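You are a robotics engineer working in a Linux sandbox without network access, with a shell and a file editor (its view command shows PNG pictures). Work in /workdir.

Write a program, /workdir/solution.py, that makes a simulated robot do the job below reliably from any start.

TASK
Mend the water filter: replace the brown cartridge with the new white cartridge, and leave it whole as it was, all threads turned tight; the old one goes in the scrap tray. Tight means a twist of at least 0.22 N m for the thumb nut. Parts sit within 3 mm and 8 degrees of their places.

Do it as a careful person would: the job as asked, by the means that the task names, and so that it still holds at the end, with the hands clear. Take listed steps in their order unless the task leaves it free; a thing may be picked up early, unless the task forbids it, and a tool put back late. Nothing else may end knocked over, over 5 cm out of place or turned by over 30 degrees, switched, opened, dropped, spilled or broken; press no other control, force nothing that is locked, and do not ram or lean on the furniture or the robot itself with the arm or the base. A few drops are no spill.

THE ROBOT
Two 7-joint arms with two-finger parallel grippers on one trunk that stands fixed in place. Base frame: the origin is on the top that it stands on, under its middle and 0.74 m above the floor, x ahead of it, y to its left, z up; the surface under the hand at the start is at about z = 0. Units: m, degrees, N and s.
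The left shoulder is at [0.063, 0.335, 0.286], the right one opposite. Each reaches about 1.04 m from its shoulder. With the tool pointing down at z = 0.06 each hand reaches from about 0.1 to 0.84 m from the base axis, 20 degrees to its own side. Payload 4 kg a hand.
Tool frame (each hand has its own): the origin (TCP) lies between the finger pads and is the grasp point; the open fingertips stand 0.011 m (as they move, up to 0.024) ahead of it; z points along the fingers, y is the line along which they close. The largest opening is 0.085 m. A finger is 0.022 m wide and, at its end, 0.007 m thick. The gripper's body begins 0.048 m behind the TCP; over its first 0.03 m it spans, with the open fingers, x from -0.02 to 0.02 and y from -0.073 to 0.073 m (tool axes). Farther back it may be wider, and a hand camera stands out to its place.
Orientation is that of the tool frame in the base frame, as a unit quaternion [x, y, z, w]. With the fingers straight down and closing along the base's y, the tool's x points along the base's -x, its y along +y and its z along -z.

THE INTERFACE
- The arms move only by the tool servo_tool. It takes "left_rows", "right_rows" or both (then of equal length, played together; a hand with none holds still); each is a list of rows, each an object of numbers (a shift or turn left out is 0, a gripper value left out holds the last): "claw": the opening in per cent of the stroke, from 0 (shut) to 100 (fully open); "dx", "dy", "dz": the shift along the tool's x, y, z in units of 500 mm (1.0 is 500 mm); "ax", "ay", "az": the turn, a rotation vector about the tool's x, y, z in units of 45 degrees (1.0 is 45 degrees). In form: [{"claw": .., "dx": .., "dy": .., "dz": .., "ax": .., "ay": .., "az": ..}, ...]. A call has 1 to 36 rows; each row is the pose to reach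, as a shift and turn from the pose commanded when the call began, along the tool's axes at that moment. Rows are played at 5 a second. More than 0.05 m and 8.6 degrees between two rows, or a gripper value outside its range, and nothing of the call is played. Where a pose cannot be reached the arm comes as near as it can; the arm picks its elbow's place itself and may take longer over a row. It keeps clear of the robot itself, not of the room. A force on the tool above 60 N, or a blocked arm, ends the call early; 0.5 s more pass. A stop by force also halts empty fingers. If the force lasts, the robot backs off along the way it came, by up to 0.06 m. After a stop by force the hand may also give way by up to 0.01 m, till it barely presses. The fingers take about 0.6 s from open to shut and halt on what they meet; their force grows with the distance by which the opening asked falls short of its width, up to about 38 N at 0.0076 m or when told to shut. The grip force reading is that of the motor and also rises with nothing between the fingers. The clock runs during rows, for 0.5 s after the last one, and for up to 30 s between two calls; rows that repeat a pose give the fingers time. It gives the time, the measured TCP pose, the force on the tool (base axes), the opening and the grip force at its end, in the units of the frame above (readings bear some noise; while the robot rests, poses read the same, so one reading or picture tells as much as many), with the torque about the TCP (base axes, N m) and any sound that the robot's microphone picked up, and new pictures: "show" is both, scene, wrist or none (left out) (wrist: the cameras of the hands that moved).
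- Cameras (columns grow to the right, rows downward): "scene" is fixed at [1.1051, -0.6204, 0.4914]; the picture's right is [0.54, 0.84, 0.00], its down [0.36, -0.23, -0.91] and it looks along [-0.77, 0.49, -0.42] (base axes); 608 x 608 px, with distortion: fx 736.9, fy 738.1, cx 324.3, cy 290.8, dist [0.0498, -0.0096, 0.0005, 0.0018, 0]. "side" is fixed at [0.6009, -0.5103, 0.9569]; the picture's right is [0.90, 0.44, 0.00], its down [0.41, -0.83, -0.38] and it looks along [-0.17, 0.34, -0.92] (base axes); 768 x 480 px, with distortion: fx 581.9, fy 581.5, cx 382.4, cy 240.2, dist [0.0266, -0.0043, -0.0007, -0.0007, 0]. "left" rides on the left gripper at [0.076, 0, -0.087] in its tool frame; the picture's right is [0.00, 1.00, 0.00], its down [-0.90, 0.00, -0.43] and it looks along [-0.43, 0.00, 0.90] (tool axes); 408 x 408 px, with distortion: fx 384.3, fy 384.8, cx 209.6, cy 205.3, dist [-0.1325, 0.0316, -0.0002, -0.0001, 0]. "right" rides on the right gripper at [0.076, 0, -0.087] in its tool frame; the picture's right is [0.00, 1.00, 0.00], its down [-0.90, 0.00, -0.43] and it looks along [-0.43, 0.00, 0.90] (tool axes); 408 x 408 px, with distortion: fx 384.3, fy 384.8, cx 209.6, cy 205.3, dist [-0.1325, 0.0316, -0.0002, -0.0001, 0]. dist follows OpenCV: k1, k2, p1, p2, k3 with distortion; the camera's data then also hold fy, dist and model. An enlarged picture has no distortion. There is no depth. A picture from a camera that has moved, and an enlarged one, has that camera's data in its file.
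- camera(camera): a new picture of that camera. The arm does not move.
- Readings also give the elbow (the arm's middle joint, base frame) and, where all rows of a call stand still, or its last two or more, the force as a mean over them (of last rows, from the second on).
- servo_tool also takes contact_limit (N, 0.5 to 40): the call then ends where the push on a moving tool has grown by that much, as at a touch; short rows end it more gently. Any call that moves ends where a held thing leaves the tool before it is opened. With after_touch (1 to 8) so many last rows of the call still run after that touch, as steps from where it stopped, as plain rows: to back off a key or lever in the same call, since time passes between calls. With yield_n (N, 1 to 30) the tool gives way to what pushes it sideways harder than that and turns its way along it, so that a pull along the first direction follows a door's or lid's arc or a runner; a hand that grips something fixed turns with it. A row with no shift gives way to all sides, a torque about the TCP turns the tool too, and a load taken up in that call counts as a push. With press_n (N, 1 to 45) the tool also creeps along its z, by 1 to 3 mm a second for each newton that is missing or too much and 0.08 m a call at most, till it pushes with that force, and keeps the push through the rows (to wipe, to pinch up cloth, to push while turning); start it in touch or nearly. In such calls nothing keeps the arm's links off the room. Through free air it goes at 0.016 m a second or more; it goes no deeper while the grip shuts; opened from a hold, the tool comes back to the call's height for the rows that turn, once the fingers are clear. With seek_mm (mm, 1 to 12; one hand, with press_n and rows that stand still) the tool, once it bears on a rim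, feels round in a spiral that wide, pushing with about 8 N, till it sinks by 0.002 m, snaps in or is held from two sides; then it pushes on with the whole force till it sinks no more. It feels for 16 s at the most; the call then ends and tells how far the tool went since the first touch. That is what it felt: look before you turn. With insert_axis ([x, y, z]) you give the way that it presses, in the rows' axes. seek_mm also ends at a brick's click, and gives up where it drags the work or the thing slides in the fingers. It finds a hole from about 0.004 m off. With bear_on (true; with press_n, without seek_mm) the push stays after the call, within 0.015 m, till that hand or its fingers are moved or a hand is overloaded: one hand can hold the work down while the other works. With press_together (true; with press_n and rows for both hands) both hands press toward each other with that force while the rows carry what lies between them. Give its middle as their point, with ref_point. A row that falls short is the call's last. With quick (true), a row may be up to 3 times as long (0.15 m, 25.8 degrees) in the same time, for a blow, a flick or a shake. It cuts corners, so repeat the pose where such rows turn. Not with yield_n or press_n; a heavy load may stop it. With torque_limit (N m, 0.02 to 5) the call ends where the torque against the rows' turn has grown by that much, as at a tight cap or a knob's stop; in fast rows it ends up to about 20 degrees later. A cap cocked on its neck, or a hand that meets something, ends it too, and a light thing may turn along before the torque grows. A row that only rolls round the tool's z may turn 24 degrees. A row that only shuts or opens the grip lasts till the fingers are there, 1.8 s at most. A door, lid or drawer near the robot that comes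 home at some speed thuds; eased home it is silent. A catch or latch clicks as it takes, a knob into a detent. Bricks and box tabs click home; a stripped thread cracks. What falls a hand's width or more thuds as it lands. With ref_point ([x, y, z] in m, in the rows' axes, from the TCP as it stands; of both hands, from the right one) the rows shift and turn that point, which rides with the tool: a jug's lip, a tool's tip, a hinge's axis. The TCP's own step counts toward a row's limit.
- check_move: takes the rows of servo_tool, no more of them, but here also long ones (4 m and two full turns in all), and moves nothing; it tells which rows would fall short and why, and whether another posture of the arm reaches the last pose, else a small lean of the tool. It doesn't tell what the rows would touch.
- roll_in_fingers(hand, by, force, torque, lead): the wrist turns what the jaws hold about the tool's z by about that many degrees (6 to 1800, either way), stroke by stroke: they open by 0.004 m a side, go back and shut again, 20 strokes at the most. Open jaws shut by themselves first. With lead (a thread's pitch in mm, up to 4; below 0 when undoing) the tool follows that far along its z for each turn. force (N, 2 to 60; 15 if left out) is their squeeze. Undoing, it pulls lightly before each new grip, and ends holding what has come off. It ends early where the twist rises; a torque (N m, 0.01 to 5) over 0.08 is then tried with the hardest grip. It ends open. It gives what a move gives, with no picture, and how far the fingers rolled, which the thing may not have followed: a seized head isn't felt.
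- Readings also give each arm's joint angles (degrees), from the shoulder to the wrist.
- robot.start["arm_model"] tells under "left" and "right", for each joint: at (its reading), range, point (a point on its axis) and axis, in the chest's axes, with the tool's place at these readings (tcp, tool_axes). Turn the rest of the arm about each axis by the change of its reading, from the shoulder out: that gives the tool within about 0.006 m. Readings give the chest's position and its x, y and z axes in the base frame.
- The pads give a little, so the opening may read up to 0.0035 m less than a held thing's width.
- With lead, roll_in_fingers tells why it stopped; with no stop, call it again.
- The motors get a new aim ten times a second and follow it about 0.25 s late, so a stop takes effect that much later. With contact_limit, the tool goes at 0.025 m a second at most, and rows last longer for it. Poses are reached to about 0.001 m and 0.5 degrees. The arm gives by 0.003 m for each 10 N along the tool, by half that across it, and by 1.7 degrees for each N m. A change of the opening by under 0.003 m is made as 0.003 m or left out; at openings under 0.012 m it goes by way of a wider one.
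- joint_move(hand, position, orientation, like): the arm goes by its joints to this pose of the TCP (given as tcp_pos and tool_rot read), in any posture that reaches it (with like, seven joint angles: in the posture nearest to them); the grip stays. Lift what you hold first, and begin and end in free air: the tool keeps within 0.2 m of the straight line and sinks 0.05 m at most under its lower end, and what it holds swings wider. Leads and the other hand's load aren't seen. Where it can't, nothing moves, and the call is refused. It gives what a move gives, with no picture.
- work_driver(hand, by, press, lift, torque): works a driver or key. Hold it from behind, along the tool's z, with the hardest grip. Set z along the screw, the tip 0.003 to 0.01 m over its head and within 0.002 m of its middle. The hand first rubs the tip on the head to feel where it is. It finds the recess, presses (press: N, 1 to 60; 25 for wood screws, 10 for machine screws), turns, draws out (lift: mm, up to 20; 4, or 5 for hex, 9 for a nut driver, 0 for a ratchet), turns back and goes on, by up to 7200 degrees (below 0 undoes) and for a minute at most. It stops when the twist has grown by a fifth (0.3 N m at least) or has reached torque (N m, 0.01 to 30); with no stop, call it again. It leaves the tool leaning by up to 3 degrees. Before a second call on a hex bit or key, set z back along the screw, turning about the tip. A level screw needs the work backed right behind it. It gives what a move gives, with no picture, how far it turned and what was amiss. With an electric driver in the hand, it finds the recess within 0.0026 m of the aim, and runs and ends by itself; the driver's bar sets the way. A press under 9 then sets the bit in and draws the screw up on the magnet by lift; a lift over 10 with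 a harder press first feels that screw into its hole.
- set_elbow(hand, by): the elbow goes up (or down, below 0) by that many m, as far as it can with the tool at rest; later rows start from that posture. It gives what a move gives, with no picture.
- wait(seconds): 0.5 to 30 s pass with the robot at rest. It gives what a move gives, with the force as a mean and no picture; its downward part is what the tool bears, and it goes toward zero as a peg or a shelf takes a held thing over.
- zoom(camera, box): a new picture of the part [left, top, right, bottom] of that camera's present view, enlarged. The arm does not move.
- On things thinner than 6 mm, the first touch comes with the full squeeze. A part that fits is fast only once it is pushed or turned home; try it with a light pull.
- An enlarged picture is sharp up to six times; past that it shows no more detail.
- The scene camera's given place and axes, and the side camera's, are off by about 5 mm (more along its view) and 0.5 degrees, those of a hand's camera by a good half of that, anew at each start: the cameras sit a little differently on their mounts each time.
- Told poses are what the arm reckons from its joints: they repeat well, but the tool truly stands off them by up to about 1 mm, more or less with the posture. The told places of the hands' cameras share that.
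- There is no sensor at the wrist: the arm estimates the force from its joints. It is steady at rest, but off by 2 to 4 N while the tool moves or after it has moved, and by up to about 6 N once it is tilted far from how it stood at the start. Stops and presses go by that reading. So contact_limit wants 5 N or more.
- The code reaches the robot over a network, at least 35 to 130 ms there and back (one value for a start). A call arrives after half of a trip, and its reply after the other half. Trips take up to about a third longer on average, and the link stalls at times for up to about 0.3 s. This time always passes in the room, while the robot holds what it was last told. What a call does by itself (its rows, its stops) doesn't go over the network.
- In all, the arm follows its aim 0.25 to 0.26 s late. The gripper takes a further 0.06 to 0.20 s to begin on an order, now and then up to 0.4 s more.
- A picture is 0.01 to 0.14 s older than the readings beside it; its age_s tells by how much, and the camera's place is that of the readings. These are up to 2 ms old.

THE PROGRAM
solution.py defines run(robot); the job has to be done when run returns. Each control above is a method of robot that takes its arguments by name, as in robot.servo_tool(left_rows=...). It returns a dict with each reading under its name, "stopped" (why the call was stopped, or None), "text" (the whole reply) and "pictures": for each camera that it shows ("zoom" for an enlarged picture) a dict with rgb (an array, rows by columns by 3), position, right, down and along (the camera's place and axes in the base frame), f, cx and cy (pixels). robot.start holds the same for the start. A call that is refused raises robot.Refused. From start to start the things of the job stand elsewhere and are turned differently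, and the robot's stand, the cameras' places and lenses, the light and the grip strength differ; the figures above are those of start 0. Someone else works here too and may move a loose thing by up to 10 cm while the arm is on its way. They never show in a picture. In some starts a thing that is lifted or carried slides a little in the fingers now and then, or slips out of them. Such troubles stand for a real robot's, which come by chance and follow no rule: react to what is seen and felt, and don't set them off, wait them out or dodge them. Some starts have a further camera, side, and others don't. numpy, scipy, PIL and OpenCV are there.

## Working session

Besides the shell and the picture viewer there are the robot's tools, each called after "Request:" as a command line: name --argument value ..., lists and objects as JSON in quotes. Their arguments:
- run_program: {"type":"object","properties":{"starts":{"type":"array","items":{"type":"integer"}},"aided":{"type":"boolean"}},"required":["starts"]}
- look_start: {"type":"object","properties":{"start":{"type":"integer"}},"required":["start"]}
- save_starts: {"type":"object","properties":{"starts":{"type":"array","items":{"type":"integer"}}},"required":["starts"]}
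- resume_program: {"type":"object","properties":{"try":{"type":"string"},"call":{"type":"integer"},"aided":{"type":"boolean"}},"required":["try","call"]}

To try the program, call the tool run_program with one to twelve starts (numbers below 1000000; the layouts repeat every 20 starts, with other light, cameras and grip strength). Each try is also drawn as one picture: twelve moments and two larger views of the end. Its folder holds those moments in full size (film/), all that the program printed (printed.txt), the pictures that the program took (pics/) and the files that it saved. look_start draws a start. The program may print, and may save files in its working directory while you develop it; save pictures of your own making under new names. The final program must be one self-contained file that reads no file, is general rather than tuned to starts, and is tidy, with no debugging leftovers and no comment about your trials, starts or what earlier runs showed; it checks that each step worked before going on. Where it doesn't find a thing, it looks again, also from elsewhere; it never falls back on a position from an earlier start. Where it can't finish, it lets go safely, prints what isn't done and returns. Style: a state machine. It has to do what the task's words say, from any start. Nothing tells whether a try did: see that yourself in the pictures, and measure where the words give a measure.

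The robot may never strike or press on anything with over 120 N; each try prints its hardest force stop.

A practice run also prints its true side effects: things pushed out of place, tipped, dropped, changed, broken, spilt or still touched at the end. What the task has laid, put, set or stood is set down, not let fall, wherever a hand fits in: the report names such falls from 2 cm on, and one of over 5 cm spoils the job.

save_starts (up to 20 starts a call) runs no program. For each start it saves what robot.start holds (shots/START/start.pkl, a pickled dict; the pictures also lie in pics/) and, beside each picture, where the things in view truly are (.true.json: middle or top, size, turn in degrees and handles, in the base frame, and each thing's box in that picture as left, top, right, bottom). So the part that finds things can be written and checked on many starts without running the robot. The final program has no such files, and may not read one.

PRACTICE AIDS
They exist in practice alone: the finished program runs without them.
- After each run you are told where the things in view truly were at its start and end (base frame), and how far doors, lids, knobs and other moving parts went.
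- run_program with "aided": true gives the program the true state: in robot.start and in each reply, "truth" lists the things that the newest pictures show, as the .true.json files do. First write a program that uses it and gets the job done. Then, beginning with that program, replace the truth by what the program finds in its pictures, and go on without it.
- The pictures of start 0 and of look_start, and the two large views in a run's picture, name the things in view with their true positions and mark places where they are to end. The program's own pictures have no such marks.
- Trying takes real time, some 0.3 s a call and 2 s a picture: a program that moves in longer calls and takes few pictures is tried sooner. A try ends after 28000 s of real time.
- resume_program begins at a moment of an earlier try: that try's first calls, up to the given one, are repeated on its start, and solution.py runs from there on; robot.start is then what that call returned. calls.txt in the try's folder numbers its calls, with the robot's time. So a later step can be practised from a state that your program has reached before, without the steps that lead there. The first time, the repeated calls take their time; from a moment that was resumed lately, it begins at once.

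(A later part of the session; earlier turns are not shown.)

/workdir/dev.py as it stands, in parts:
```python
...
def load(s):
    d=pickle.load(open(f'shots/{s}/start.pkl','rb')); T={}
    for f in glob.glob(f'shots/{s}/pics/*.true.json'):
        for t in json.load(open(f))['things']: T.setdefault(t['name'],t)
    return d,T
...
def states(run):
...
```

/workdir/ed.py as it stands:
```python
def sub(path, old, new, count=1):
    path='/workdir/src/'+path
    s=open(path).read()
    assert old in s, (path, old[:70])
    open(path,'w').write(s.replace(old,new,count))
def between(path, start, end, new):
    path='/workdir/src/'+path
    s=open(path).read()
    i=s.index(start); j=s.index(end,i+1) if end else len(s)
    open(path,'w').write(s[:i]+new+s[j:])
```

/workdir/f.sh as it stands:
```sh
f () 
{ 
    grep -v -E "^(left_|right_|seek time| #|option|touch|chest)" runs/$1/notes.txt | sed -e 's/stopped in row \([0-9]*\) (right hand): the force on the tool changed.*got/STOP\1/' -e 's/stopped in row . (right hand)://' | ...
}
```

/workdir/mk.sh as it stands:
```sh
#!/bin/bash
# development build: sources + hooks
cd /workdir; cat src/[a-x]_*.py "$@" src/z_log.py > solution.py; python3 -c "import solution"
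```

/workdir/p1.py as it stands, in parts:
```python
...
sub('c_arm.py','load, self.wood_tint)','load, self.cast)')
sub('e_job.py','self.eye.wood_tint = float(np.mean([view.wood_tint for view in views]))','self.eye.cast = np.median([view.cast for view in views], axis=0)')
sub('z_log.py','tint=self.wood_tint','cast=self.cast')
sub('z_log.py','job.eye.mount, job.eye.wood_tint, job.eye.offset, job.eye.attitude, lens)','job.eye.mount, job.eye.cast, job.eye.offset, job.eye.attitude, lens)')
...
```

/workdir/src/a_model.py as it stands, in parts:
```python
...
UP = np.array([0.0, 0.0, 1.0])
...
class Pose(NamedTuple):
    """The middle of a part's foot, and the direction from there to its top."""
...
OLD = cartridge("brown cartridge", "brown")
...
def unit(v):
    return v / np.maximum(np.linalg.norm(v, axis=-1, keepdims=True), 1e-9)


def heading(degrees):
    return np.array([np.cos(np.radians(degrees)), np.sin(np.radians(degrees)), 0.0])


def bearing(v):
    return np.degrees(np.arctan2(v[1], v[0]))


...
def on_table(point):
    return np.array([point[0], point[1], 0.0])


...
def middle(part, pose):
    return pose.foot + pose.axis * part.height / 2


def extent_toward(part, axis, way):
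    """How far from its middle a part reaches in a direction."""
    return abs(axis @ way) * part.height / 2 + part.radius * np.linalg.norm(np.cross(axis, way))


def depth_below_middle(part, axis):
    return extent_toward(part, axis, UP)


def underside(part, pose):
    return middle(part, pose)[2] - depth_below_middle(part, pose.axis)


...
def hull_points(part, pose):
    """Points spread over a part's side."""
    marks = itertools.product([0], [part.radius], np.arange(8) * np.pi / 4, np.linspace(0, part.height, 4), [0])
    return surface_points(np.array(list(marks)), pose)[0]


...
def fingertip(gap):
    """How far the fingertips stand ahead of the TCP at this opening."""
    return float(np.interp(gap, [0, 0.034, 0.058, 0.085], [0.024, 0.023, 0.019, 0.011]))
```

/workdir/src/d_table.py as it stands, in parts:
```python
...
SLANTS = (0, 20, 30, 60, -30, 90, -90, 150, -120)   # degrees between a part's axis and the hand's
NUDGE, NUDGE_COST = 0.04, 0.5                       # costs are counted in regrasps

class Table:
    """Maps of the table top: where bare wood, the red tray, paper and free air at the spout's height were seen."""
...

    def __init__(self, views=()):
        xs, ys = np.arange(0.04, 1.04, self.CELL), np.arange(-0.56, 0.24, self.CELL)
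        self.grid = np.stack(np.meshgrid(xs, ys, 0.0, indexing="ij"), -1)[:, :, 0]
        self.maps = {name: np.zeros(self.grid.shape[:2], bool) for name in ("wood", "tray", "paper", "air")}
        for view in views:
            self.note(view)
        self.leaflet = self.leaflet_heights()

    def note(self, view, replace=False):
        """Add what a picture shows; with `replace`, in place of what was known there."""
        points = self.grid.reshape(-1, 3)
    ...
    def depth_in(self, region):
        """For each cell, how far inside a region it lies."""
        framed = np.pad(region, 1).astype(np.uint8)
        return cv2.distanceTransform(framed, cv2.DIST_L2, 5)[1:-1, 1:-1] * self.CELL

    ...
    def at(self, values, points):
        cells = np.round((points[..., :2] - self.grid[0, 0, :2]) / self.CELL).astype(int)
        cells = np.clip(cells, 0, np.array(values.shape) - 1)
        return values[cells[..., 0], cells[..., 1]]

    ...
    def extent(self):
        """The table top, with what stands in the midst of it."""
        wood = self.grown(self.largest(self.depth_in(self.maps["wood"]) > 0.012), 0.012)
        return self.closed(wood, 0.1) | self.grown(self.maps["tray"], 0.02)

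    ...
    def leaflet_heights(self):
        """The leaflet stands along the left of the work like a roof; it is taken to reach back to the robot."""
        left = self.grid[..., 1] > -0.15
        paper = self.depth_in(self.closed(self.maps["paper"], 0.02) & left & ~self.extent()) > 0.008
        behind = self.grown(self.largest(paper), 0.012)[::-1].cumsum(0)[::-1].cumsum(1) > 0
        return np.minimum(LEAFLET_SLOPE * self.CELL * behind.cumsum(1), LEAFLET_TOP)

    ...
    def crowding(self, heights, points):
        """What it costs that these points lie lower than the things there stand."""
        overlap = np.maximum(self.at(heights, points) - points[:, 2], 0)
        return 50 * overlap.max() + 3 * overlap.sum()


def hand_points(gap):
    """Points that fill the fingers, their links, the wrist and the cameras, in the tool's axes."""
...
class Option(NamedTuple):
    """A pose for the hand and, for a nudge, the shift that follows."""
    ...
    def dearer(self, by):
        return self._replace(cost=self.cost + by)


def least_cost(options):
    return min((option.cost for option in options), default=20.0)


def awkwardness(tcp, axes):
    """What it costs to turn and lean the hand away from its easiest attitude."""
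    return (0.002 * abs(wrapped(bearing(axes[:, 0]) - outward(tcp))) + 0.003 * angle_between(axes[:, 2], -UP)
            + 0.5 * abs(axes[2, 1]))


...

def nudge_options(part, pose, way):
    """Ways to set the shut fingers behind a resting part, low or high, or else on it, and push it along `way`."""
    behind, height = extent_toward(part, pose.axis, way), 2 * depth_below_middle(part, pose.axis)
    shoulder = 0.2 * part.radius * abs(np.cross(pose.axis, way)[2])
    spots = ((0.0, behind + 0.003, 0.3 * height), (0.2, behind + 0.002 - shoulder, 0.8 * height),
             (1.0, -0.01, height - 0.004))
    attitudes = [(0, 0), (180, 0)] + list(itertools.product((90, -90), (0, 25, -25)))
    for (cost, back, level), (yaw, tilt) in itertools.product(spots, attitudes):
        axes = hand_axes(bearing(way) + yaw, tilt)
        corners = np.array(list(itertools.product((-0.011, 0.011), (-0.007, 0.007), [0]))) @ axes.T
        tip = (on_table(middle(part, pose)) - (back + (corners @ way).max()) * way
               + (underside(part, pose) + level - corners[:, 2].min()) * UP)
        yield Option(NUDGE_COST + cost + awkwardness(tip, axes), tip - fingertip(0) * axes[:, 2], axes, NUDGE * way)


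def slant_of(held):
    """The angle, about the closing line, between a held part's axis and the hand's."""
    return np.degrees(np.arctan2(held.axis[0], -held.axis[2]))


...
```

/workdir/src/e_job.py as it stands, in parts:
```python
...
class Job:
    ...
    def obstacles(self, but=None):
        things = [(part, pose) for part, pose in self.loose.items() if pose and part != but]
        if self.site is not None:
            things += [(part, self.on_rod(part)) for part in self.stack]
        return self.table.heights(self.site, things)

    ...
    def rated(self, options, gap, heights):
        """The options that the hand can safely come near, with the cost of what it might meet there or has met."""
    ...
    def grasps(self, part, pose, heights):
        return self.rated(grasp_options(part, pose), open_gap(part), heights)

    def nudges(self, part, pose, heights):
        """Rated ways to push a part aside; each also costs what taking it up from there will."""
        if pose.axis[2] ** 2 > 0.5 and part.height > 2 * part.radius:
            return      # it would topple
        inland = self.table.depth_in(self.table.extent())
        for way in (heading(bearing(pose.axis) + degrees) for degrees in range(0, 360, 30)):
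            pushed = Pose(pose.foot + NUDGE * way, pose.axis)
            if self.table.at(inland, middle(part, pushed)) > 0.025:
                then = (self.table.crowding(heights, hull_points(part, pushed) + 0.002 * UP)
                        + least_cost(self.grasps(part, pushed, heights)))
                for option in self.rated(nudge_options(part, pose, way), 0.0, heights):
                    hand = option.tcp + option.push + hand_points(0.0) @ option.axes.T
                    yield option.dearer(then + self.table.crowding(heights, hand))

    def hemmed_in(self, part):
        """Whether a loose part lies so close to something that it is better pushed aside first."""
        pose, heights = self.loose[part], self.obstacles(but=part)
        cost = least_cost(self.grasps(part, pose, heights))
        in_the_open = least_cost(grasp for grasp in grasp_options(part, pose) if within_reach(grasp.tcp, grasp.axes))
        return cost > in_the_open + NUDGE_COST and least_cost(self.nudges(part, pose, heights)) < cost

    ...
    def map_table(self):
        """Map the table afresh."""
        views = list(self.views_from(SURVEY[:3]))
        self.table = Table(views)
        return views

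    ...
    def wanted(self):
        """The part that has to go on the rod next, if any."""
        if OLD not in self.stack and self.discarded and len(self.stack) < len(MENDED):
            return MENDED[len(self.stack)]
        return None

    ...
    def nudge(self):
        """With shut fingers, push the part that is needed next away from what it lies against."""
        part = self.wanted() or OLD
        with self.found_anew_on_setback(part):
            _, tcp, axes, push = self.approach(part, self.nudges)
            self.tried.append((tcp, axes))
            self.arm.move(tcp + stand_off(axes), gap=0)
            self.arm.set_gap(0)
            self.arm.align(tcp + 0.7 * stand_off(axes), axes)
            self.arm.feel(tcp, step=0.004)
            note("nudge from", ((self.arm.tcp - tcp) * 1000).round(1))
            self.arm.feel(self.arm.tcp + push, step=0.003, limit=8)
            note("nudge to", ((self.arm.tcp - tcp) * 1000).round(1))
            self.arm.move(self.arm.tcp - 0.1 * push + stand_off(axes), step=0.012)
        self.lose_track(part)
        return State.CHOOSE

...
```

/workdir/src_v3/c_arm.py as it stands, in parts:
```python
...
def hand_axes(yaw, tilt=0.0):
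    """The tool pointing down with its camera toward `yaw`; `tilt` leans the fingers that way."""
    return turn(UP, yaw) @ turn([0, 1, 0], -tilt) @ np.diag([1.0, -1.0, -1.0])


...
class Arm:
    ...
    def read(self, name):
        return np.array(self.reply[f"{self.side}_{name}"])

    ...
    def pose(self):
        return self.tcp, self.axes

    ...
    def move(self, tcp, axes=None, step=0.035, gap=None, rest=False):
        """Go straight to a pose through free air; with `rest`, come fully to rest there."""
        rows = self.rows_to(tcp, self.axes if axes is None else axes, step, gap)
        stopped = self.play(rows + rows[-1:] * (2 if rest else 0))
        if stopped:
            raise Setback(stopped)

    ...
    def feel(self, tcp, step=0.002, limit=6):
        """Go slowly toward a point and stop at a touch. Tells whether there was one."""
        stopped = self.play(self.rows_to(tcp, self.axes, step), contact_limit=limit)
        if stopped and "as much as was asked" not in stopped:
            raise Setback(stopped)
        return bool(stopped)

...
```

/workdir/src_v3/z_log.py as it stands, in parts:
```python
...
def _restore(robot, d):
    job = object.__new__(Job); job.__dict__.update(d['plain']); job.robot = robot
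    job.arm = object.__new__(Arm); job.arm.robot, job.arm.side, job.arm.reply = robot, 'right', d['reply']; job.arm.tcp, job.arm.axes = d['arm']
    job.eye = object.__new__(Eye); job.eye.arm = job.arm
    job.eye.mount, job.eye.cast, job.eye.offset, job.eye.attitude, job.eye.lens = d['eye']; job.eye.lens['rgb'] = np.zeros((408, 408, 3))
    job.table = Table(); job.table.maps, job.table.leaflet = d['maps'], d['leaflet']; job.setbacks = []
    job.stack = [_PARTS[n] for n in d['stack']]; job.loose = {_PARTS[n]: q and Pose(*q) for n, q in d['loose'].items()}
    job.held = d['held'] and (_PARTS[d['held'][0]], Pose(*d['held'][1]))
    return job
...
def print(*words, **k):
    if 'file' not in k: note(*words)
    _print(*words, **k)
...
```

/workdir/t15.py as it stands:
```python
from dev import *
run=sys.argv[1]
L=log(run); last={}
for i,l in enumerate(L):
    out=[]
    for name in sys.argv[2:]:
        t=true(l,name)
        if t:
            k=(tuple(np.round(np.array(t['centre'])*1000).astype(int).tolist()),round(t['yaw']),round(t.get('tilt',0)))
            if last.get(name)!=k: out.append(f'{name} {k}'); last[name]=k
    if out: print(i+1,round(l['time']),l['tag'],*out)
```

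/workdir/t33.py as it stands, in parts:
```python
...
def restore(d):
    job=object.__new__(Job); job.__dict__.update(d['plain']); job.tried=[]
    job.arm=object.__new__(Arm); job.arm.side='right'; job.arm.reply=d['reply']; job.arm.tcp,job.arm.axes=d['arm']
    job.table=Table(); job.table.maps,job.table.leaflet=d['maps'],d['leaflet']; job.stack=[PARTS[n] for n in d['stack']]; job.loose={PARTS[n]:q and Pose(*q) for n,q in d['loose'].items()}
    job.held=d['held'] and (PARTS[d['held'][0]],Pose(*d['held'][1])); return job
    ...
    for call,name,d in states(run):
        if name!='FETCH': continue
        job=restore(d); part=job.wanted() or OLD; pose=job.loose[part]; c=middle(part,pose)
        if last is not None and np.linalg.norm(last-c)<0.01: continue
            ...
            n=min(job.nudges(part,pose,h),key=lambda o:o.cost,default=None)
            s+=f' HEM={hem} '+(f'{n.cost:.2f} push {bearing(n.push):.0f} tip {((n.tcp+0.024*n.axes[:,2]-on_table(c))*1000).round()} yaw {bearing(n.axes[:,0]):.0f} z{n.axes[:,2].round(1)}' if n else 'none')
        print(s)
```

```bash
cd /workdir && cat > t34.py <<'E'
from t33 import *
run,call=sys.argv[1],int(sys.argv[2])
d=[d for c,n,d in states(run) if c==call and n=='FETCH'][0]
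job=restore(d); part=job.wanted() or OLD; pose=job.loose[part]; h=job.obstacles(but=part)
print(part.name, middle(part,pose), pose.axis, 'site',job.site, {p.name:q and middle(p,q) for p,q in job.loose.items()})
inland=job.table.depth_in(job.table.extent())
for way in (heading(bearing(pose.axis)+deg) for deg in range(0,360,30)):
    pushed=Pose(pose.foot+NUDGE*way,pose.axis)
    opts=list(nudge_options(part,pose,way)); r=list(job.rated(opts,0.0,h))
    print(f'{bearing(way):.0f} inland {job.table.at(inland,middle(part,pushed)):.3f} hull {job.table.crowding(h,hull_points(part,pushed)+0.002*UP):.2f} grasp {least_cost(job.grasps(part,pushed,h)):.2f} n={len(r)} best {least_cost(r):.2f}')
im=cv2.applyColorMap(np.clip(h/0.12*255,0,255).astype(np.uint8),cv2.COLORMAP_JET); im[~job.table.extent()]//=2
def px(p): return (int(round((p[1]-job.table.grid[0,0,1])/0.004)),int(round((p[0]-job.table.grid[0,0,0])/0.004)))
for p in hull_points(part,pose): cv2.circle(im,px(p),0,(255,255,255),-1)
cv2.imwrite('pics/m.png',cv2.resize(im[::-1,::-1],None,fx=3,fy=3,interpolation=cv2.INTER_NEAREST))
E
python3 t34.py 025_start174 381; . ./f.sh; f 025_start174 | sed -n '/call 381/,$p' | head -30; python3 t15.py 025_start174 housing leaflet | tail -8
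```

```text
housing [ 0.62 -0.01  0.03] [-0.99  0.17  0.  ] site [ 0.56 -0.12  0.  ] {'thumb nut': array([ 0.52, -0.27,  0.01]), 'housing': array([ 0.62, -0.01,  0.03]), 'brown cartridge': array([ 0.28, -0.08,  0.04])}
170 inland 0.012 hull 6.19 grasp 12.16 n=18 best 0.68
-160 inland 0.030 hull 5.16 grasp 9.02 n=8 best 1.70
-130 inland 0.047 hull 4.99 grasp 7.84 n=5 best 1.64
-100 inland 0.052 hull 5.75 grasp 7.76 n=9 best 1.76
-70 inland 0.052 hull 5.80 grasp 7.58 n=8 best 1.52
-40 inland 0.043 hull 4.55 grasp 8.23 n=11 best 1.64
-10 inland 0.029 hull 4.40 grasp 7.20 n=16 best 0.87
20 inland 0.009 hull 6.16 grasp 10.29 n=19 best 0.72
50 inland 0.000 hull 9.61 grasp 20.00 n=19 best 1.64
80 inland 0.000 hull 12.24 grasp 20.00 n=18 best 1.86
110 inland 0.000 hull 12.30 grasp 20.00 n=18 best 1.70
140 inland 0.000 hull 9.74 grasp 20.00 n=18 best 0.75
[610] FETCH call 381 #68
loose housing [625.3  -8.   29.5] [-0.99  0.17  0.  ] 0.79 1.00 1.00 #69
met [-1.  -7.  33.9] [-0.9 -1.4  0.6] #69
met [-0.8 -7.6 34.3] [ 0.3 -0.1  0.1] #69
Setback in FETCH: the hand met something on its way to the housing #69
[624] RECOVER call 393 #69
[628] FIND call 395 #69
search housing [ 0.625 -0.007  0.029] 0.83 1.00 0.91 1.00 1.00 #71
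[632] FETCH call 399 #71
loose housing [624.2  -8.1  29.1] [-0.99  0.17  0.  ] 0.92 1.00 1.00 #72
met [-1.  -7.1 33.9] [ 1.  -2.4  1.7] #72
met [-1.2 -7.6 34.1] [ 3.9 -0.2 -0.6] #72
Setback in FETCH: the hand met something on its way to the housing #72
[654] RECOVER call 411 #72
unwind [  2.6  47.  -53.8  46.3  23.7  83.7 130.8] #72
unwound [13.9 37.6  7.5 47.  -4.8 95.6  2.6] #72
[666] SURVEY call 415 #72
search filter [ 0.555 -0.115  0.065] 0.71 1.00 0.76 1.00 1.00 #76
[674] FIND call 422 #76
search housing [ 0.625 -0.008  0.029] 0.86 1.00 0.92 1.00 1.00 #78
[677] FETCH call 425 #78
loose housing [625.2  -8.1  29.4] [-0.99  0.17  0.  ] 0.79 1.00 1.00 #79
met [-1.7 -7.2 33.9] [ 2.6 -1.3  0.3] #79
met [-1.6 -7.6 33.8] [ 1.6 -1.4  0.6] #79
Setback in FETCH: the hand met something on its way to the housing #79
[697] RECOVER call 437 #79
unwind [ 19.7  39.7  -2.5  46.4 -15.   83.7 -31.5] #79
unwound [14.1 37.5  7.9 47.1 -4.8 95.5  2.7] #79
[705] SURVEY call 441 #79
search filter [ 0.555 -0.116  0.065] 0.68 1.00 0.78 1.00 1.00 #83
```

View /workdir/pics/m.png

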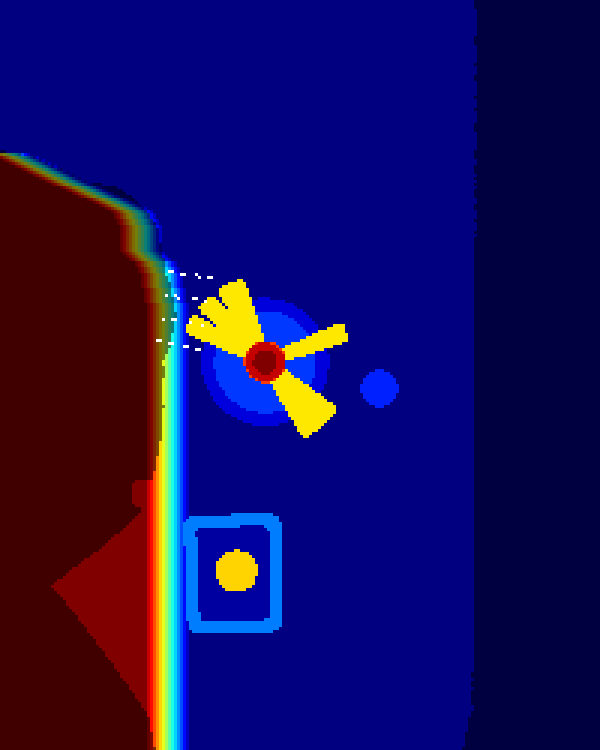

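```bash
cd /workdir && cat > /tmp/e.py <<'E'
import sys; sys.path.insert(0,'/workdir')
from ed import *
sub('d_table.py','NUDGE, NUDGE_COST = 0.04, 0.5                       # costs are counted in regrasps',
 'NUDGES, NUDGE_COST = (0.04, 0.1), 0.7               # costs are counted in regrasps')
sub('d_table.py','''def nudge_options(part, pose, way):
    """Ways to set the shut fingers behind a resting part, low or high, or else on it, and push it along `way`."""
''','''def nudge_options(part, pose, push):
    """Ways to set the shut fingers behind a resting part, low or high, or else on it, and shift it by `push`."""
    way = unit(push)
''')
sub('d_table.py','''        yield Option(NUDGE_COST + cost + awkwardness(tip, axes), tip - fingertip(0) * axes[:, 2], axes, NUDGE * way)''',
'''        yield Option(NUDGE_COST + cost + 2 * (push @ way) + awkwardness(tip, axes),
                     tip - fingertip(0) * axes[:, 2], axes, push)''')
between('e_job.py','        for way in (heading(bearing(pose.axis) + degrees)','    def hemmed_in','''        for degrees, length in itertools.product(range(0, 360, 30), NUDGES):
            push = length * heading(bearing(pose.axis) + degrees)
            halfway, pushed = (Pose(pose.foot + share * push, pose.axis) for share in (0.5, 1))
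            if self.table.at(inland, middle(part, pushed)) > 0.02:
                then = least_cost(self.grasps(part, pushed, heights)) + max(
                    self.table.crowding(heights, hull_points(part, at) + 0.002 * UP) for at in (halfway, pushed))
                for option in self.rated(nudge_options(part, pose, push), 0.0, heights):
                    hand = option.tcp + push + hand_points(0.0) @ option.axes.T
                    yield option.dearer(then + self.table.crowding(heights, hand))

''')
E
python3 /tmp/e.py; cat > t35.py <<'E'
from dev import *
# leaflet map: first survey against later ones
for run in sys.argv[1].split(','):
    last=None
    for call,name,d in states(run):
        l=d['leaflet']
        if l.max()>0 and (last is None or (l!=last).any()):
            t=Table(); ys=t.grid[0,:,1]
            print(run[-3:],call,[round(1000*ys[np.argmax(l[int((x-0.04)/0.004)]>0)]) if l[int((x-0.04)/0.004)].max()>0 else None for x in np.arange(0.2,0.85,0.05)])
            last=l
E
python3 t35.py 025_start174,025_start177,025_start179,025_start181,025_start190
```

```text
174 11 [16, 16, 16, 16, 16, 20, 20, 20, 20, 24, 24, 28, 116]
174 179 [-12, -12, -12, -12, -12, -12, -12, -12, -12, -8, 16, 32, 124]
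174 422 [-12, -12, -12, -12, -12, -12, -12, -12, -12, -8, 16, 32, 120]
174 448 [-12, -12, -12, -12, -12, -12, -12, -12, -12, -8, 16, 28, 124]
174 474 [-16, -16, -16, -16, -16, -16, -16, -16, -16, -12, 16, 28, 124]
174 500 [-12, -12, -12, -12, -12, -12, -12, -12, -12, -8, 16, 28, 124]
174 526 [-12, -12, -12, -12, -12, -12, -12, -12, -12, -8, 16, 32, 124]
174 551 [-52, -52, -52, -52, -52, -52, -52, -52, -52, -52, 12, 28, 120]
174 579 [-12, -12, -12, -12, -12, -12, -12, -12, -12, -8, 16, 28, 120]
174 605 [-52, -52, -52, -52, -52, -52, -52, -52, -52, -52, 16, 28, 124]
177 11 [20, 20, 20, 20, 20, 20, 20, 20, 28, 52, None, None, None]
177 529 [20, 20, 20, 20, 20, 20, 20, 20, 24, 52, None, None, None]
177 572 [20, 20, 20, 20, 20, 20, 20, 20, 20, 52, None, None, None]
177 596 [20, 20, 20, 20, 20, 20, 20, 20, 24, 52, None, None, None]
179 11 [-36, -36, -36, -36, -36, -36, -32, -24, 56, None, None, None, None]
179 264 [-32, -32, -32, -32, -32, -32, -32, -28, 12, None, None, None, None]
179 365 [-32, -32, -32, -32, -32, -32, -28, -28, 12, None, None, None, None]
179 429 [-12, -12, -8, -4, -4, 0, 4, 12, 48, None, None, None, None]
179 474 [-12, -12, -8, -4, -4, 0, 4, 12, 52, None, None, None, None]
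179 520 [-12, -12, -8, -4, -4, -4, 4, 12, 48, None, None, None, None]
179 585 [-8, -8, -4, -4, 0, 0, 8, 12, 52, None, None, None, None]
179 630 [-8, -8, -4, -4, 0, 0, 8, 12, 52, None, None, None, None]
179 670 [-8, -8, -4, -4, 0, 0, 8, 12, 52, None, None, None, None]
181 11 [12, 12, 12, 12, 12, 16, 16, 16, 16, 20, 24, 28, 120]
181 257 [16, 16, 16, 16, 16, 16, 16, 16, 20, 20, 20, 24, 128]
181 281 [12, 12, 12, 12, 12, 20, 20, 20, 20, 20, 20, 28, 124]
181 379 [12, 12, 12, 12, 12, 20, 20, 20, 20, 20, 20, 28, 124]
181 405 [12, 12, 12, 12, 12, 16, 16, 16, 16, 20, 20, 28, 124]
181 431 [-152, -152, -152, -152, -152, -152, -152, -152, -152, -152, -152, -152, -48]
181 460 [8, 8, 8, 8, 8, 8, 8, 8, 8, 8, 16, 24, 124]
181 486 [12, 12, 12, 12, 12, 20, 20, 20, 20, 20, 20, 28, 128]
181 511 [12, 12, 12, 12, 12, 16, 16, 16, 20, 20, 20, 28, 124]
190 11 [0, 0, 0, 0, 0, 0, 0, 0, 0, 0, 0, 24, 124]
190 254 [0, 0, 0, 0, 0, 0, 0, 0, 0, 0, 0, 12, 100]
190 283 [-4, -4, -4, -4, -4, -4, -4, -4, -4, -4, -4, 8, 100]
190 315 [-4, -4, -4, -4, -4, -4, -4, -4, -4, -4, -4, 8, 100]
190 344 [-4, -4, -4, -4, -4, -4, -4, -4, -4, -4, -4, 8, 104]
```

```bash
cd /workdir && cat > /tmp/e.py <<'E'
import sys; sys.path.insert(0,'/workdir')
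from ed import *
sub('d_table.py','def __init__(self, views=()):','def __init__(self, views=(), earlier=None):')
sub('d_table.py','''        self.leaflet = self.leaflet_heights()
''','''        self.leaflet = self.leaflet_heights()
        if earlier and earlier.leaflet.any():   # pale things that lie against it pass for a part of it
            self.leaflet = np.minimum(self.leaflet, earlier.leaflet)
''')
sub('e_job.py','self.table = Table(views)','self.table = Table(views, self.table)')
sub('z_log.py',"job.setbacks = []","job.setbacks = []; job.tried = []\n    if 'LEAF' in globals(): job.table.leaflet = pickle.loads(zlib.decompress(base64.b64decode(LEAF)))")
E
python3 /tmp/e.py
cat > resume.py <<'E'
# usage: resume.py run_dir call  -> writes x_resume.py
import sys,pickle,zlib,base64
f=open(f'runs/{sys.argv[1]}/states.pkl','rb'); leaf=None
while True:
    s=pickle.load(f)
    d=pickle.loads(zlib.decompress(base64.b64decode(s[2])))
    if leaf is None and d['leaflet'].any(): leaf=d['leaflet']
    if s[0]==int(sys.argv[2]): break
open('x_resume.py','w').write(f'\nRESUME = {s!r}\nLEAF = {base64.b64encode(zlib.compress(pickle.dumps(leaf)))!r}\n'); print(s[:2])
E
python3 - <<'E'
s=open('t33.py').read()
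s=s.replace("    last=None\n","    last=None; leaf=None\n").replace("        if name!='FETCH': continue\n","        if leaf is None and d['leaflet'].any(): leaf=d['leaflet']\n        if name!='FETCH': continue\n        d['leaflet']=np.minimum(leaf,d['leaflet'])\n").replace("push {bearing(n.push):.0f}","push {bearing(n.push):.0f}/{1000*np.linalg.norm(n.push):.0f}")
open('t33.py','w').write(s)
E
python3 t33.py 025_start174,025_start177,025_start179,025_start181,025_start183,025_start190
```

```text
174 241 white c [802. -63.  48.] ax[0. 0. 1.] 0.2s grasp 1.06 z[ 0.3  0.1 -0.9]
174 265 white c [ 713. -169.   21.] ax[-0.6  0.8  0. ] 1.2s grasp 2.14 z[-0. -0. -1.] HEM=False 2.14 push 126/40 tip [ 28. -39.  13.] yaw 36 z[ 0.  0. -1.]
174 289 white c [ 420. -252.   20.] ax[-1.  -0.2  0. ] 0.1s grasp 1.09 z[-0.5 -0.1 -0.9]
174 313 white c [ 432. -216.   38.] ax[0. 0. 1.] 0.2s grasp 0.00 z[ 0.  0. -1.]
174 345 sealing [ 668. -228.    7.] ax[0. 0. 1.] 0.2s grasp 0.00 z[ 0.  0. -1.]
174 381 housing [625.  -8.  33.] ax[-1.   0.2  0. ] 0.4s grasp 7.63 z[ 0.5  0.1 -0.9] HEM=True 6.24 push -10/100 tip [-60.  10.  50.] yaw -10 z[ 0.  0. -1.]
177 226 white c [ 629. -143.   48.] ax[0. 0. 1.] 0.1s grasp 0.00 z[ 0.  0. -1.]
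177 254 sealing [ 652. -240.    7.] ax[0. 0. 1.] 0.1s grasp 0.00 z[ 0.  0. -1.]
177 281 housing [242. -54.  30.] ax[-0.2  1.   0. ] 0.7s grasp 2.33 z[-0.3 -0.1 -0.9] HEM=False 2.65 push -46/100 tip [-43.  44.  47.] yaw 44 z[ 0.  0. -1.]
177 305 housing [ 352. -316.   29.] ax[1. 0. 0.] 0.6s grasp 2.00 z[-0. -0. -1.] HEM=True 1.93 push 153/40 tip [ 62. -32.  17.] yaw -27 z[ 0.  0. -1.]
177 334 housing [ 652. -220.   48.] ax[0. 0. 1.] 0.1s grasp 0.00 z[ 0.  0. -1.]
177 370 thumb n [ 556. -252.   10.] ax[0. 0. 1.] 0.1s grasp 0.00 z[ 0.  0. -1.]
177 386 thumb n [ 493. -274.    9.] ax[0. 0. 1.] 0.1s grasp 0.00 z[ 0.  0. -1.]
177 498 brown c [ 574. -188.   22.] ax[1.  0.1 0.1] 0.1s grasp 1.70 z[-0.5  0.3 -0.8]
177 614 brown c [ 469. -267.   20.] ax[-0.  1.  0.] 0.1s grasp 1.28 z[-0.   0.5 -0.9]
177 640 brown c [ 268. -116.   38.] ax[0. 0. 1.] 0.1s grasp 0.00 z[ 0.  0. -1.]
179 291 white c [ 658. -192.   48.] ax[0. 0. 1.] 0.1s grasp 0.00 z[ 0.  0. -1.]
179 348 white c [301.   1.  38.] ax[ 0.7  0.6 -0.3] 0.5s grasp 7.81 z[-0.   0.4 -0.9] HEM=True 6.49 push -111/100 tip [-1. -3. 71.] yaw -21 z[-0.4  0.2 -0.9]
179 394 white c [289.  16.  34.] ax[ 0.7  0.6 -0.3] 1.1s grasp 12.60 z[-0.   0.4 -0.9] HEM=False 12.84 push -111/100 tip [-1. -3. 66.] yaw -21 z[-0.4  0.2 -0.9]
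179 458 white c [617. 136.  33.] ax[-0.8  0.5 -0.3] 0.9s grasp 3.44 z[-0.   0.4 -0.9] HEM=False 11.77 push -4/100 tip [ 3. -0. 66.] yaw -94 z[ 0.   0.4 -0.9]
179 555 white c [340.  54.  35.] ax[ 0.7  0.6 -0.3] 0.7s grasp none HEM=True 19.06 push -48/100 tip [ 2. -2. 68.] yaw 42 z[ 0.3  0.3 -0.9]
179 614 white c [548.  -3.  32.] ax[-0.   0.9 -0.3] 0.1s grasp 1.24 z[-0.   0.6 -0.8]
179 654 white c [731. -68.  34.] ax[-0.   0.9 -0.3] 0.1s grasp 1.25 z[-0.   0.2 -1. ]
179 693 white c [719. -14.  29.] ax[-0.   0.9  0.3] 0.1s grasp 1.34 z[ 0.3 -0.2 -0.9]
181 201 white c [ 721. -102.   48.] ax[0. 0. 1.] 0.1s grasp 1.06 z[ 0.3  0.1 -0.9]
181 260 white c [ 413. -101.   38.] ax[0. 0. 1.] 0.1s grasp 0.00 z[ 0.  0. -1.]
181 284 white c [ 517. -108.   38.] ax[0. 0. 1.] 0.2s grasp 2.18 z[ 0.  0. -1.]
181 315 sealing [ 676. -256.    7.] ax[0. 0. 1.] 0.2s grasp 0.00 z[ 0.  0. -1.]
181 338 sealing [ 557. -237.   29.] ax[0. 0. 1.] 1.9s grasp 3.76 z[ 0.  0. -1.] HEM=True 1.90 push -90/40 tip [ 0. -3. 32.] yaw -0 z[ 0.  0. -1.]
181 538 sealing [ 661. -224.    7.] ax[0. 0. 1.] 0.1s grasp 0.00 z[ 0.  0. -1.]
181 567 housing [ 620. -108.   48.] ax[0. 0. 1.] 0.1s grasp 0.00 z[ 0.  0. -1.]
181 606 thumb n [ 344. -248.   10.] ax[0. 0. 1.] 0.1s grasp 0.00 z[ 0.  0. -1.]
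183 214 white c [ 716. -256.   20.] ax[0. 1. 0.] 0.1s grasp 1.28 z[ 0.   0.5 -0.9]
183 241 white c [ 437. -362.    9.] ax[-0.6  0.8  0. ] 1.0s grasp 7.80 z[-0.2  0.5 -0.9] HEM=True 4.48 push 157/100 tip [ 49. -21.   6.] yaw 67 z[ 0.2  0.4 -0.9]
183 268 white c [521. -93.  20.] ax[-0.5  0.8  0. ] 0.1s grasp 1.71 z[-0.4  0.3 -0.9]
183 291 white c [ 692. -268.   38.] ax[0. 0. 1.] 0.1s grasp 0.00 z[ 0.  0. -1.]
183 318 sealing [ 352. -324.    7.] ax[0. 0. 1.] 0.1s grasp 0.00 z[ 0.  0. -1.]
183 349 housing [ 468. -328.   48.] ax[0. 0. 1.] 0.1s grasp 0.00 z[ 0.  0. -1.]
190 374 white c [796. -37.  48.] ax[0. 0. 1.] 0.1s grasp 1.06 z[ 0.3  0.1 -0.9]
190 402 white c [ 356. -239.   20.] ax[0.7 0.7 0. ] 0.1s grasp 1.37 z[-0.2 -0.5 -0.9]
190 425 white c [ 420. -112.   38.] ax[0. 0. 1.] 0.1s grasp 0.00 z[ 0.  0. -1.]
190 456 sealing [ 504. -268.    7.] ax[0. 0. 1.] 2.0s grasp 1.23 z[ 0.1  0.5 -0.9] HEM=False 1.89 push 0/100 tip [-27.   0.  16.] yaw 90 z[ 0.   0.4 -0.9]
190 485 sealing [ 588. -312.    7.] ax[0. 0. 1.] 0.2s grasp 0.06 z[ 0.  0. -1.]
190 518 housing [ 680. -257.   47.] ax[0. 0. 1.] 0.1s grasp 0.00 z[ 0.  0. -1.]
190 554 thumb n [ 415. -248.    6.] ax[0. 0. 1.] 0.1s grasp 0.00 z[ 0.  0. -1.]
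```

```bash
cd /workdir && cat > /tmp/e.py <<'E'
import sys; sys.path.insert(0,'/workdir')
from ed import *
sub('e_job.py','return cost > in_the_open + NUDGE_COST and least_cost(self.nudges(part, pose, heights)) < cost','return cost > in_the_open + 1 and least_cost(self.nudges(part, pose, heights)) < cost - 0.3')
E
python3 /tmp/e.py
cat > x1.py <<'E'
DEV_STEPS, DEV_SETBACKS = 9, 4
E
python3 resume.py 025_start174 381; ./mk.sh x_resume.py x1.py; ls runs | tail -8
```

```text
(381, 'FETCH')
023_start162
024_start162
025_start174
025_start177
025_start179
025_start181
025_start183
025_start190
```

Request:
resume_program --try "025_start174" --call 381 --aided true

```text
start 174: the program ran to its end; ended at 762 s after 94 calls; force stops 0; side effects: none; picture: runs/026_start174/film.png
truly, at the start (base frame, m): filter base middle [0.555, -0.107, 0.065], turned -25.0 degrees; white cartridge middle [0.799, -0.064, 0.048], turned 65.0 degrees; sealing collar middle [0.556, -0.114, 0.105], turned -25.0 degrees; filter housing middle [0.556, -0.114, 0.07], turned -25.0 degrees; thumb nut middle [0.556, -0.114, 0.127], turned -25.0 degrees; brown cartridge middle [0.556, -0.114, 0.06], turned -25.0 degrees; scrap top [0.271, -0.075, 0.004], turned 2.0 degrees; filter leaflet middle [0.53, 0.115, 0.133], turned 0.0 degrees; scrap tray middle [0.271, -0.075, 0.015], turned 2.0 degrees; teal shorts middle [0.524, 0.322, 0.031], its own corners (two of the hem, then the upper outer ends) [[0.491, 0.269, 0.001], [0.591, 0.23, 0.001], [0.593, 0.406, 0.001], [0.462, 0.349, 0.002]], the middle of its top edge [0.439, 0.407, 0.001], 20% lying open
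truly, at the end (base frame, m): filter base middle [0.553, -0.108, 0.065], turned -23.0 degrees; white cartridge middle [0.554, -0.116, 0.06], turned -82.0 degrees; sealing collar middle [0.554, -0.115, 0.105], turned -64.0 degrees; filter housing middle [0.668, -0.227, 0.048], turned -135.0 degrees; thumb nut middle [0.52, -0.267, 0.01], turned -91.0 degrees; brown cartridge middle [0.275, -0.078, 0.042], turned 14.0 degrees; scrap top [0.271, -0.076, 0.004], turned 2.0 degrees; small blue board middle [0.785, -0.093, 0.005], turned 12.0 degrees; drip hose middle [0.83, 0.025, 0.003]; filter leaflet middle [0.53, 0.117, 0.133], turned 0.0 degrees; hose connector middle [0.924, 0.008, 0.007], turned -90.0 degrees; drip hose middle [0.83, 0.078, 0.003]; teal shorts middle [0.524, 0.322, 0.031], its own corners (two of the hem, then the upper outer ends) [[0.491, 0.269, 0.001], [0.591, 0.23, 0.001], [0.593, 0.406, 0.001], [0.462, 0.349, 0.002]], the middle of its top edge [0.439, 0.407, 0.001], 20% lying open; hose connector middle [0.924, 0.042, 0.007], turned 90.0 degrees; hose connector middle [0.924, 0.061, 0.007], turned -89.0 degrees; hose connector middle [0.924, 0.095, 0.007], turned 89.0 degrees
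Not done: the housing is not fitted; the thumb nut is not fitted; the thumb nut is not tight
```

```bash
cd /workdir && . ./f.sh; f 026_start174 | head -60
```

```text
[0] FETCH call 381 #0
[0] NUDGE call 381 #0
loose housing [625.   -8.4  29.3] [-0.98  0.17  0.  ] 0.87 1.00 0.78 #1
nudge from [0. 0. 0.] #1
nudge to [ 98.5 -17.2   0. ] #1
[632] FIND call 393 #1
search housing [ 0.724 -0.009  0.033] 0.60 1.00 0.71 1.00 0.77 #3
search housing [ 0.634 -0.008  0.033] 0.50 1.00 None #4
search housing [ 0.725 -0.01   0.032] 0.82 1.00 0.88 1.00 1.00 #6
[644] FETCH call 400 #6
loose housing [724.1 -10.2  28.9] [-1.    0.02  0.  ] 0.80 1.00 1.00 #7
hold housing [47.4 -0.1 12.2] slant -90.1 was [47.2  0.  12.1] -89.9 0.82 #8
[671] PARK call 413 #8
hold housing [47.4 -0.1 12.1] slant -90.2 was [47.4 -0.1 12.2] -90.1 0.81 #10
[686] FETCH call 423 #10
loose housing [ 669.2 -227.9   29.5] [-0.99 -0.17  0.  ] 0.97 1.00 1.00 #11
hold housing [-69.4   0.4  47.2] slant 59.9 was [-68.9  -0.   46.7] 59.9 0.98 #12
[708] PARK call 439 #12
hold housing [-69.1   0.3  48.3] slant 59.3 was [-69.4   0.4  47.2] 59.9 0.89 #14
[728] FETCH call 450 #14
loose housing [ 666.3 -229.8   47.8] [0. 0. 1.] 0.96 1.00 1.00 #15
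hold housing [ 0.2  0.1 84.5] slant -0.1 was [-0.1  0.  85.1] -0.0 0.97 #16
[746] GIVE_UP call 464 #16
[746] RECOVER call 464 #16
[749] PARK call 465 #16
hold housing [ 0.2  0.3 84.5] slant -0.1 was [ 0.2  0.1 84.5] -0.1 0.95 #18
[759] RECOVER call 473 #18
Not done: the housing is not fitted; the thumb nut is not fitted; the thumb nut is not tight #18
```

```bash
cd /workdir && echo 'DEV_STEPS, DEV_SETBACKS = 10, 4' > x1.py; python3 resume.py 025_start177 281; ./mk.sh x_resume.py x1.py
```

```text
(281, 'FETCH')
```

Request:
resume_program --try "025_start177" --call 281 --aided true

```text
start 177: the program ran to its end; ended at 628 s after 122 calls; force stops 0; side effects: none; picture: runs/027_start177/film.png
truly, at the start (base frame, m): filter base middle [0.415, -0.164, 0.065], turned 14.0 degrees; white cartridge middle [0.629, -0.143, 0.048], turned -5.0 degrees; sealing collar middle [0.42, -0.169, 0.105], turned 14.0 degrees; filter housing middle [0.42, -0.169, 0.07], turned 14.0 degrees; thumb nut middle [0.42, -0.169, 0.127], turned 14.0 degrees; brown cartridge middle [0.42, -0.169, 0.06], turned 14.0 degrees; scrap top [0.145, -0.085, 0.004], turned 14.0 degrees; filter leaflet middle [0.43, 0.115, 0.133], turned 0.0 degrees
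truly, at the end (base frame, m): filter base middle [0.416, -0.166, 0.065], turned 13.0 degrees; white cartridge middle [0.421, -0.17, 0.06], turned 5.0 degrees; sealing collar middle [0.421, -0.172, 0.105], turned -2.0 degrees; filter housing middle [0.421, -0.171, 0.07], turned -146.0 degrees; thumb nut middle [0.494, -0.273, 0.01], turned 54.0 degrees; brown cartridge middle [0.16, -0.09, 0.042], turned 57.0 degrees; scrap top [0.143, -0.086, 0.004], turned 14.0 degrees; small blue board middle [0.681, -0.079, 0.005], turned 1.0 degrees; filter leaflet middle [0.43, 0.117, 0.133], turned -1.0 degrees; drip hose middle [0.73, 0.025, 0.003]; teal shorts middle [0.424, 0.322, 0.031], its own corners (two of the hem, then the upper outer ends) [[0.391, 0.269, 0.001], [0.491, 0.23, 0.001], [0.493, 0.406, 0.001], [0.362, 0.349, 0.002]], the middle of its top edge [0.339, 0.407, 0.001], 20% lying open; hose connector middle [0.824, 0.008, 0.007], turned -89.0 degrees; drip hose middle [0.73, 0.078, 0.003]; hose connector middle [0.824, 0.042, 0.007], turned 89.0 degrees
Setback in FETCH: the fingers missed the thumb nut
Not done: the thumb nut is not fitted; the thumb nut is not tight
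```

```bash
cd /workdir && . ./f.sh; f 027_start177 | head -70
```

```text
[0] FETCH call 281 #0
loose housing [241.7 -53.3  29.6] [-0.24  0.97  0.  ] 0.97 1.00 1.00 #1
hold housing [-47.1  -0.5  11.6] slant 90.4 was [-47.1  -0.   11.4] 90.4 0.91 #2
[470] PARK call 295 #2
hold housing [-47.   -0.5  11.2] slant 90.5 was [-47.1  -0.5  11.6] 90.4 0.96 #4
[485] FETCH call 304 #4
loose housing [ 351.3 -320.7   29.8] [1.   0.05 0.  ] 0.91 1.00 1.00 #5
hold housing [-46.8  -0.5   7.2] slant 90.2 was [-46.9   0.    6.5] 90.2 0.96 #6
[500] PARK call 317 #6
hold housing [-46.7  -0.4   6.7] slant 90.3 was [-46.8  -0.5   7.2] 90.2 0.97 #8
[516] FETCH call 327 #8
loose housing [ 479.6 -337.6   29.2] [1.   0.01 0.  ] 0.95 0.99 1.00 #9
loose housing [ 479.3 -337.7   29.3] [1.   0.01 0.  ] 0.96 0.98 1.00 #10
hold housing [-67.9   0.3  46.6] slant 59.9 was [-67.8   0.   46.2] 59.7 0.96 #11
[536] PARK call 345 #11
hold housing [-67.5   1.1  47.5] slant 59.3 was [-67.9   0.3  46.6] 59.9 0.93 #13
[552] FETCH call 354 #13
loose housing [ 650.9 -219.3   47.6] [0. 0. 1.] 0.90 1.00 1.00 #14
hold housing [ 0.3  0.1 86. ] slant -0.0 was [-0.  -0.  86.5] -0.1 0.98 #15
[570] FIT call 368 #15
filter 2 [ 420.3 -171.4   -0.5] 0.69 1.00 #16
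tip [ 0.3  0.6 -0. ] 0.99 #17
hold housing [ 0.3  0.1 86.1] slant -0.1 was [ 0.3  0.1 86. ] -0.0 0.97 #18
hold housing [-0.2 -0.2 86.2] slant 0.1 was [ 0.3  0.1 86.1] -0.1 0.93 #19
seat housing [-1.   0.2  5.5] [-0.7 -0.8  1. ] #19
   stopped:  it sank and bears again, or is held from two sides; the commanded pose is now t #19
hold housing [-0.5 -0.3 86.3] slant 0.2 was [-0.2 -0.2 86.2] 0.1 0.94 #20
seat housing [-0.8 -0.4  0.6] [ 0.2 -0.3  2.6] #20
on rod housing [ 0.1 -0.2  0.4] 0.97 1.00 1.00 #21
[608] FETCH call 390 #21
loose thumb nut [ 555.2 -253.2    9.2] [0. 0. 1.] 0.98 1.00 1.00 #22
Setback in FETCH: the fingers missed the thumb nut #22
[623] GIVE_UP call 401 #22
[623] RECOVER call 401 #22
[626] RECOVER call 402 #22
Not done: the thumb nut is not fitted; the thumb nut is not tight #22
```

```bash
cd /workdir && echo 'DEV_STEPS, DEV_SETBACKS = 8, 4' > x1.py; python3 resume.py 025_start181 338; ./mk.sh x_resume.py x1.py
```

```text
(338, 'FETCH')
```

Request:
resume_program --try "025_start181" --call 338 --aided true

```text
start 181: the program ran to its end; ended at 616 s after 35 calls; force stops 0; side effects: none; picture: runs/028_start181/film.png
truly, at the start (base frame, m): filter base middle [0.5, -0.208, 0.065], turned -41.0 degrees; white cartridge middle [0.722, -0.104, 0.048], turned 136.0 degrees; sealing collar middle [0.499, -0.215, 0.105], turned -41.0 degrees; filter housing middle [0.499, -0.215, 0.07], turned -41.0 degrees; thumb nut middle [0.499, -0.215, 0.127], turned -41.0 degrees; brown cartridge middle [0.499, -0.215, 0.06], turned -41.0 degrees; scrap top [0.287, -0.079, 0.004], turned 6.0 degrees; filter leaflet middle [0.533, 0.112, 0.133], turned 0.0 degrees; scrap tray middle [0.287, -0.079, 0.015], turned 6.0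 degrees
truly, at the end (base frame, m): filter base middle [0.5, -0.208, 0.065], turned -41.0 degrees; white cartridge middle [0.498, -0.215, 0.06], turned 82.0 degrees; sealing collar middle [0.557, -0.238, 0.029], turned -30.0 degrees; filter housing middle [0.622, -0.11, 0.048], turned -34.0 degrees; thumb nut middle [0.345, -0.249, 0.01], turned -89.0 degrees; brown cartridge middle [0.278, -0.08, 0.042], turned -6.0 degrees; scrap top [0.287, -0.079, 0.004], turned 6.0 degrees; small blue board middle [0.765, -0.114, 0.005], turned 1.0 degrees; teal shorts middle [0.524, 0.322, 0.031], its own corners (two of the hem, then the upper outer ends) [[0.491, 0.269, 0.001], [0.591, 0.23, 0.001], [0.593, 0.406, 0.001], [0.462, 0.349, 0.002]], the middle of its top edge [0.439, 0.407, 0.001], 20% lying open; filter leaflet middle [0.533, 0.112, 0.133], turned 0.0 degrees; drip hose middle [0.83, 0.025, 0.003]
Not done: the sealing collar is not fitted; the housing is not fitted; the thumb nut is not fitted; the thumb nut is not tight
```

```bash
cd /workdir && . ./f.sh; f 028_start181 | head -70
```

```text
[0] FETCH call 338 #0
[0] NUDGE call 338 #0
loose sealing collar [ 557.  -237.    29.2] [0. 0. 1.] 1.00 1.00 1.00 #1
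nudge from [ 0.2 -0.4  4.1] #1
nudge to [  0.2 -40.4   4.1] #1
[574] FIND call 350 #1
search sealing collar [ 0.556 -0.237  0.028] 0.82 1.00 0.99 1.00 1.00 #3
[578] FETCH call 354 #3
[578] NUDGE call 354 #3
loose sealing collar [ 556.6 -236.9   29.1] [0. 0. 1.] 0.99 1.00 1.00 #4
nudge from [-0.1  0.   4. ] #4
nudge to [-50.1 -86.6   4. ] #4
[604] FIND call 365 #4
search sealing collar [ 0.557 -0.237  0.028] 0.85 1.00 0.98 1.00 1.00 #6
[608] FETCH call 369 #6
[608] GIVE_UP call 369 #6
[608] RECOVER call 369 #6
[614] RECOVER call 371 #6
Not done: the sealing collar is not fitted; the housing is not fitted; the thumb nut is not fitted; the thumb nut is not tight #6
```

```bash
cd /workdir && cat > /tmp/e.py <<'E'
import sys; sys.path.insert(0,'/workdir')
from ed import *
between('d_table.py','def nudge_options','def slant_of','''def nudge_options(part, pose, push):
    """Ways to shift a resting part by `push`, with the shut fingers behind it (low or high) or pressed on it."""
    way = unit(push)
    behind, height = extent_toward(part, pose.axis, way), 2 * depth_below_middle(part, pose.axis)
    shoulder = 0.2 * part.radius * abs(np.cross(pose.axis, way)[2])
    spots = ((0.0, behind + 0.003, 0.3 * height, 0.0), (0.2, behind + 0.002 - shoulder, 0.8 * height, 0.0),
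             (1.0, -0.01, height - 0.004, 0.002))
    attitudes = [(0, 0), (180, 0)] + list(itertools.product((90, -90), (0, 25, -25)))
    for (cost, back, level, press), (yaw, tilt) in itertools.product(spots, attitudes):
        axes = hand_axes(bearing(way) + yaw, tilt)
        corners = np.array(list(itertools.product((-0.011, 0.011), (-0.007, 0.007), [0]))) @ axes.T
        tip = (on_table(middle(part, pose)) - (back + (corners @ way).max()) * way
               + (underside(part, pose) + level - corners[:, 2].min()) * UP)
        yield Option(NUDGE_COST + cost + 2 * (push @ way) + awkwardness(tip, axes),
                     tip - fingertip(0) * axes[:, 2], axes, push - press * UP)


''')
sub('e_job.py','''            self.arm.feel(self.arm.tcp + push, step=0.003, limit=8)
''','''            self.arm.move(self.arm.tcp + push * UP)
            self.arm.feel(self.arm.tcp + on_table(push), step=0.003, limit=10)
''')
E
python3 /tmp/e.py; ./mk.sh x_resume.py x1.py
```

```text
(no output)
```

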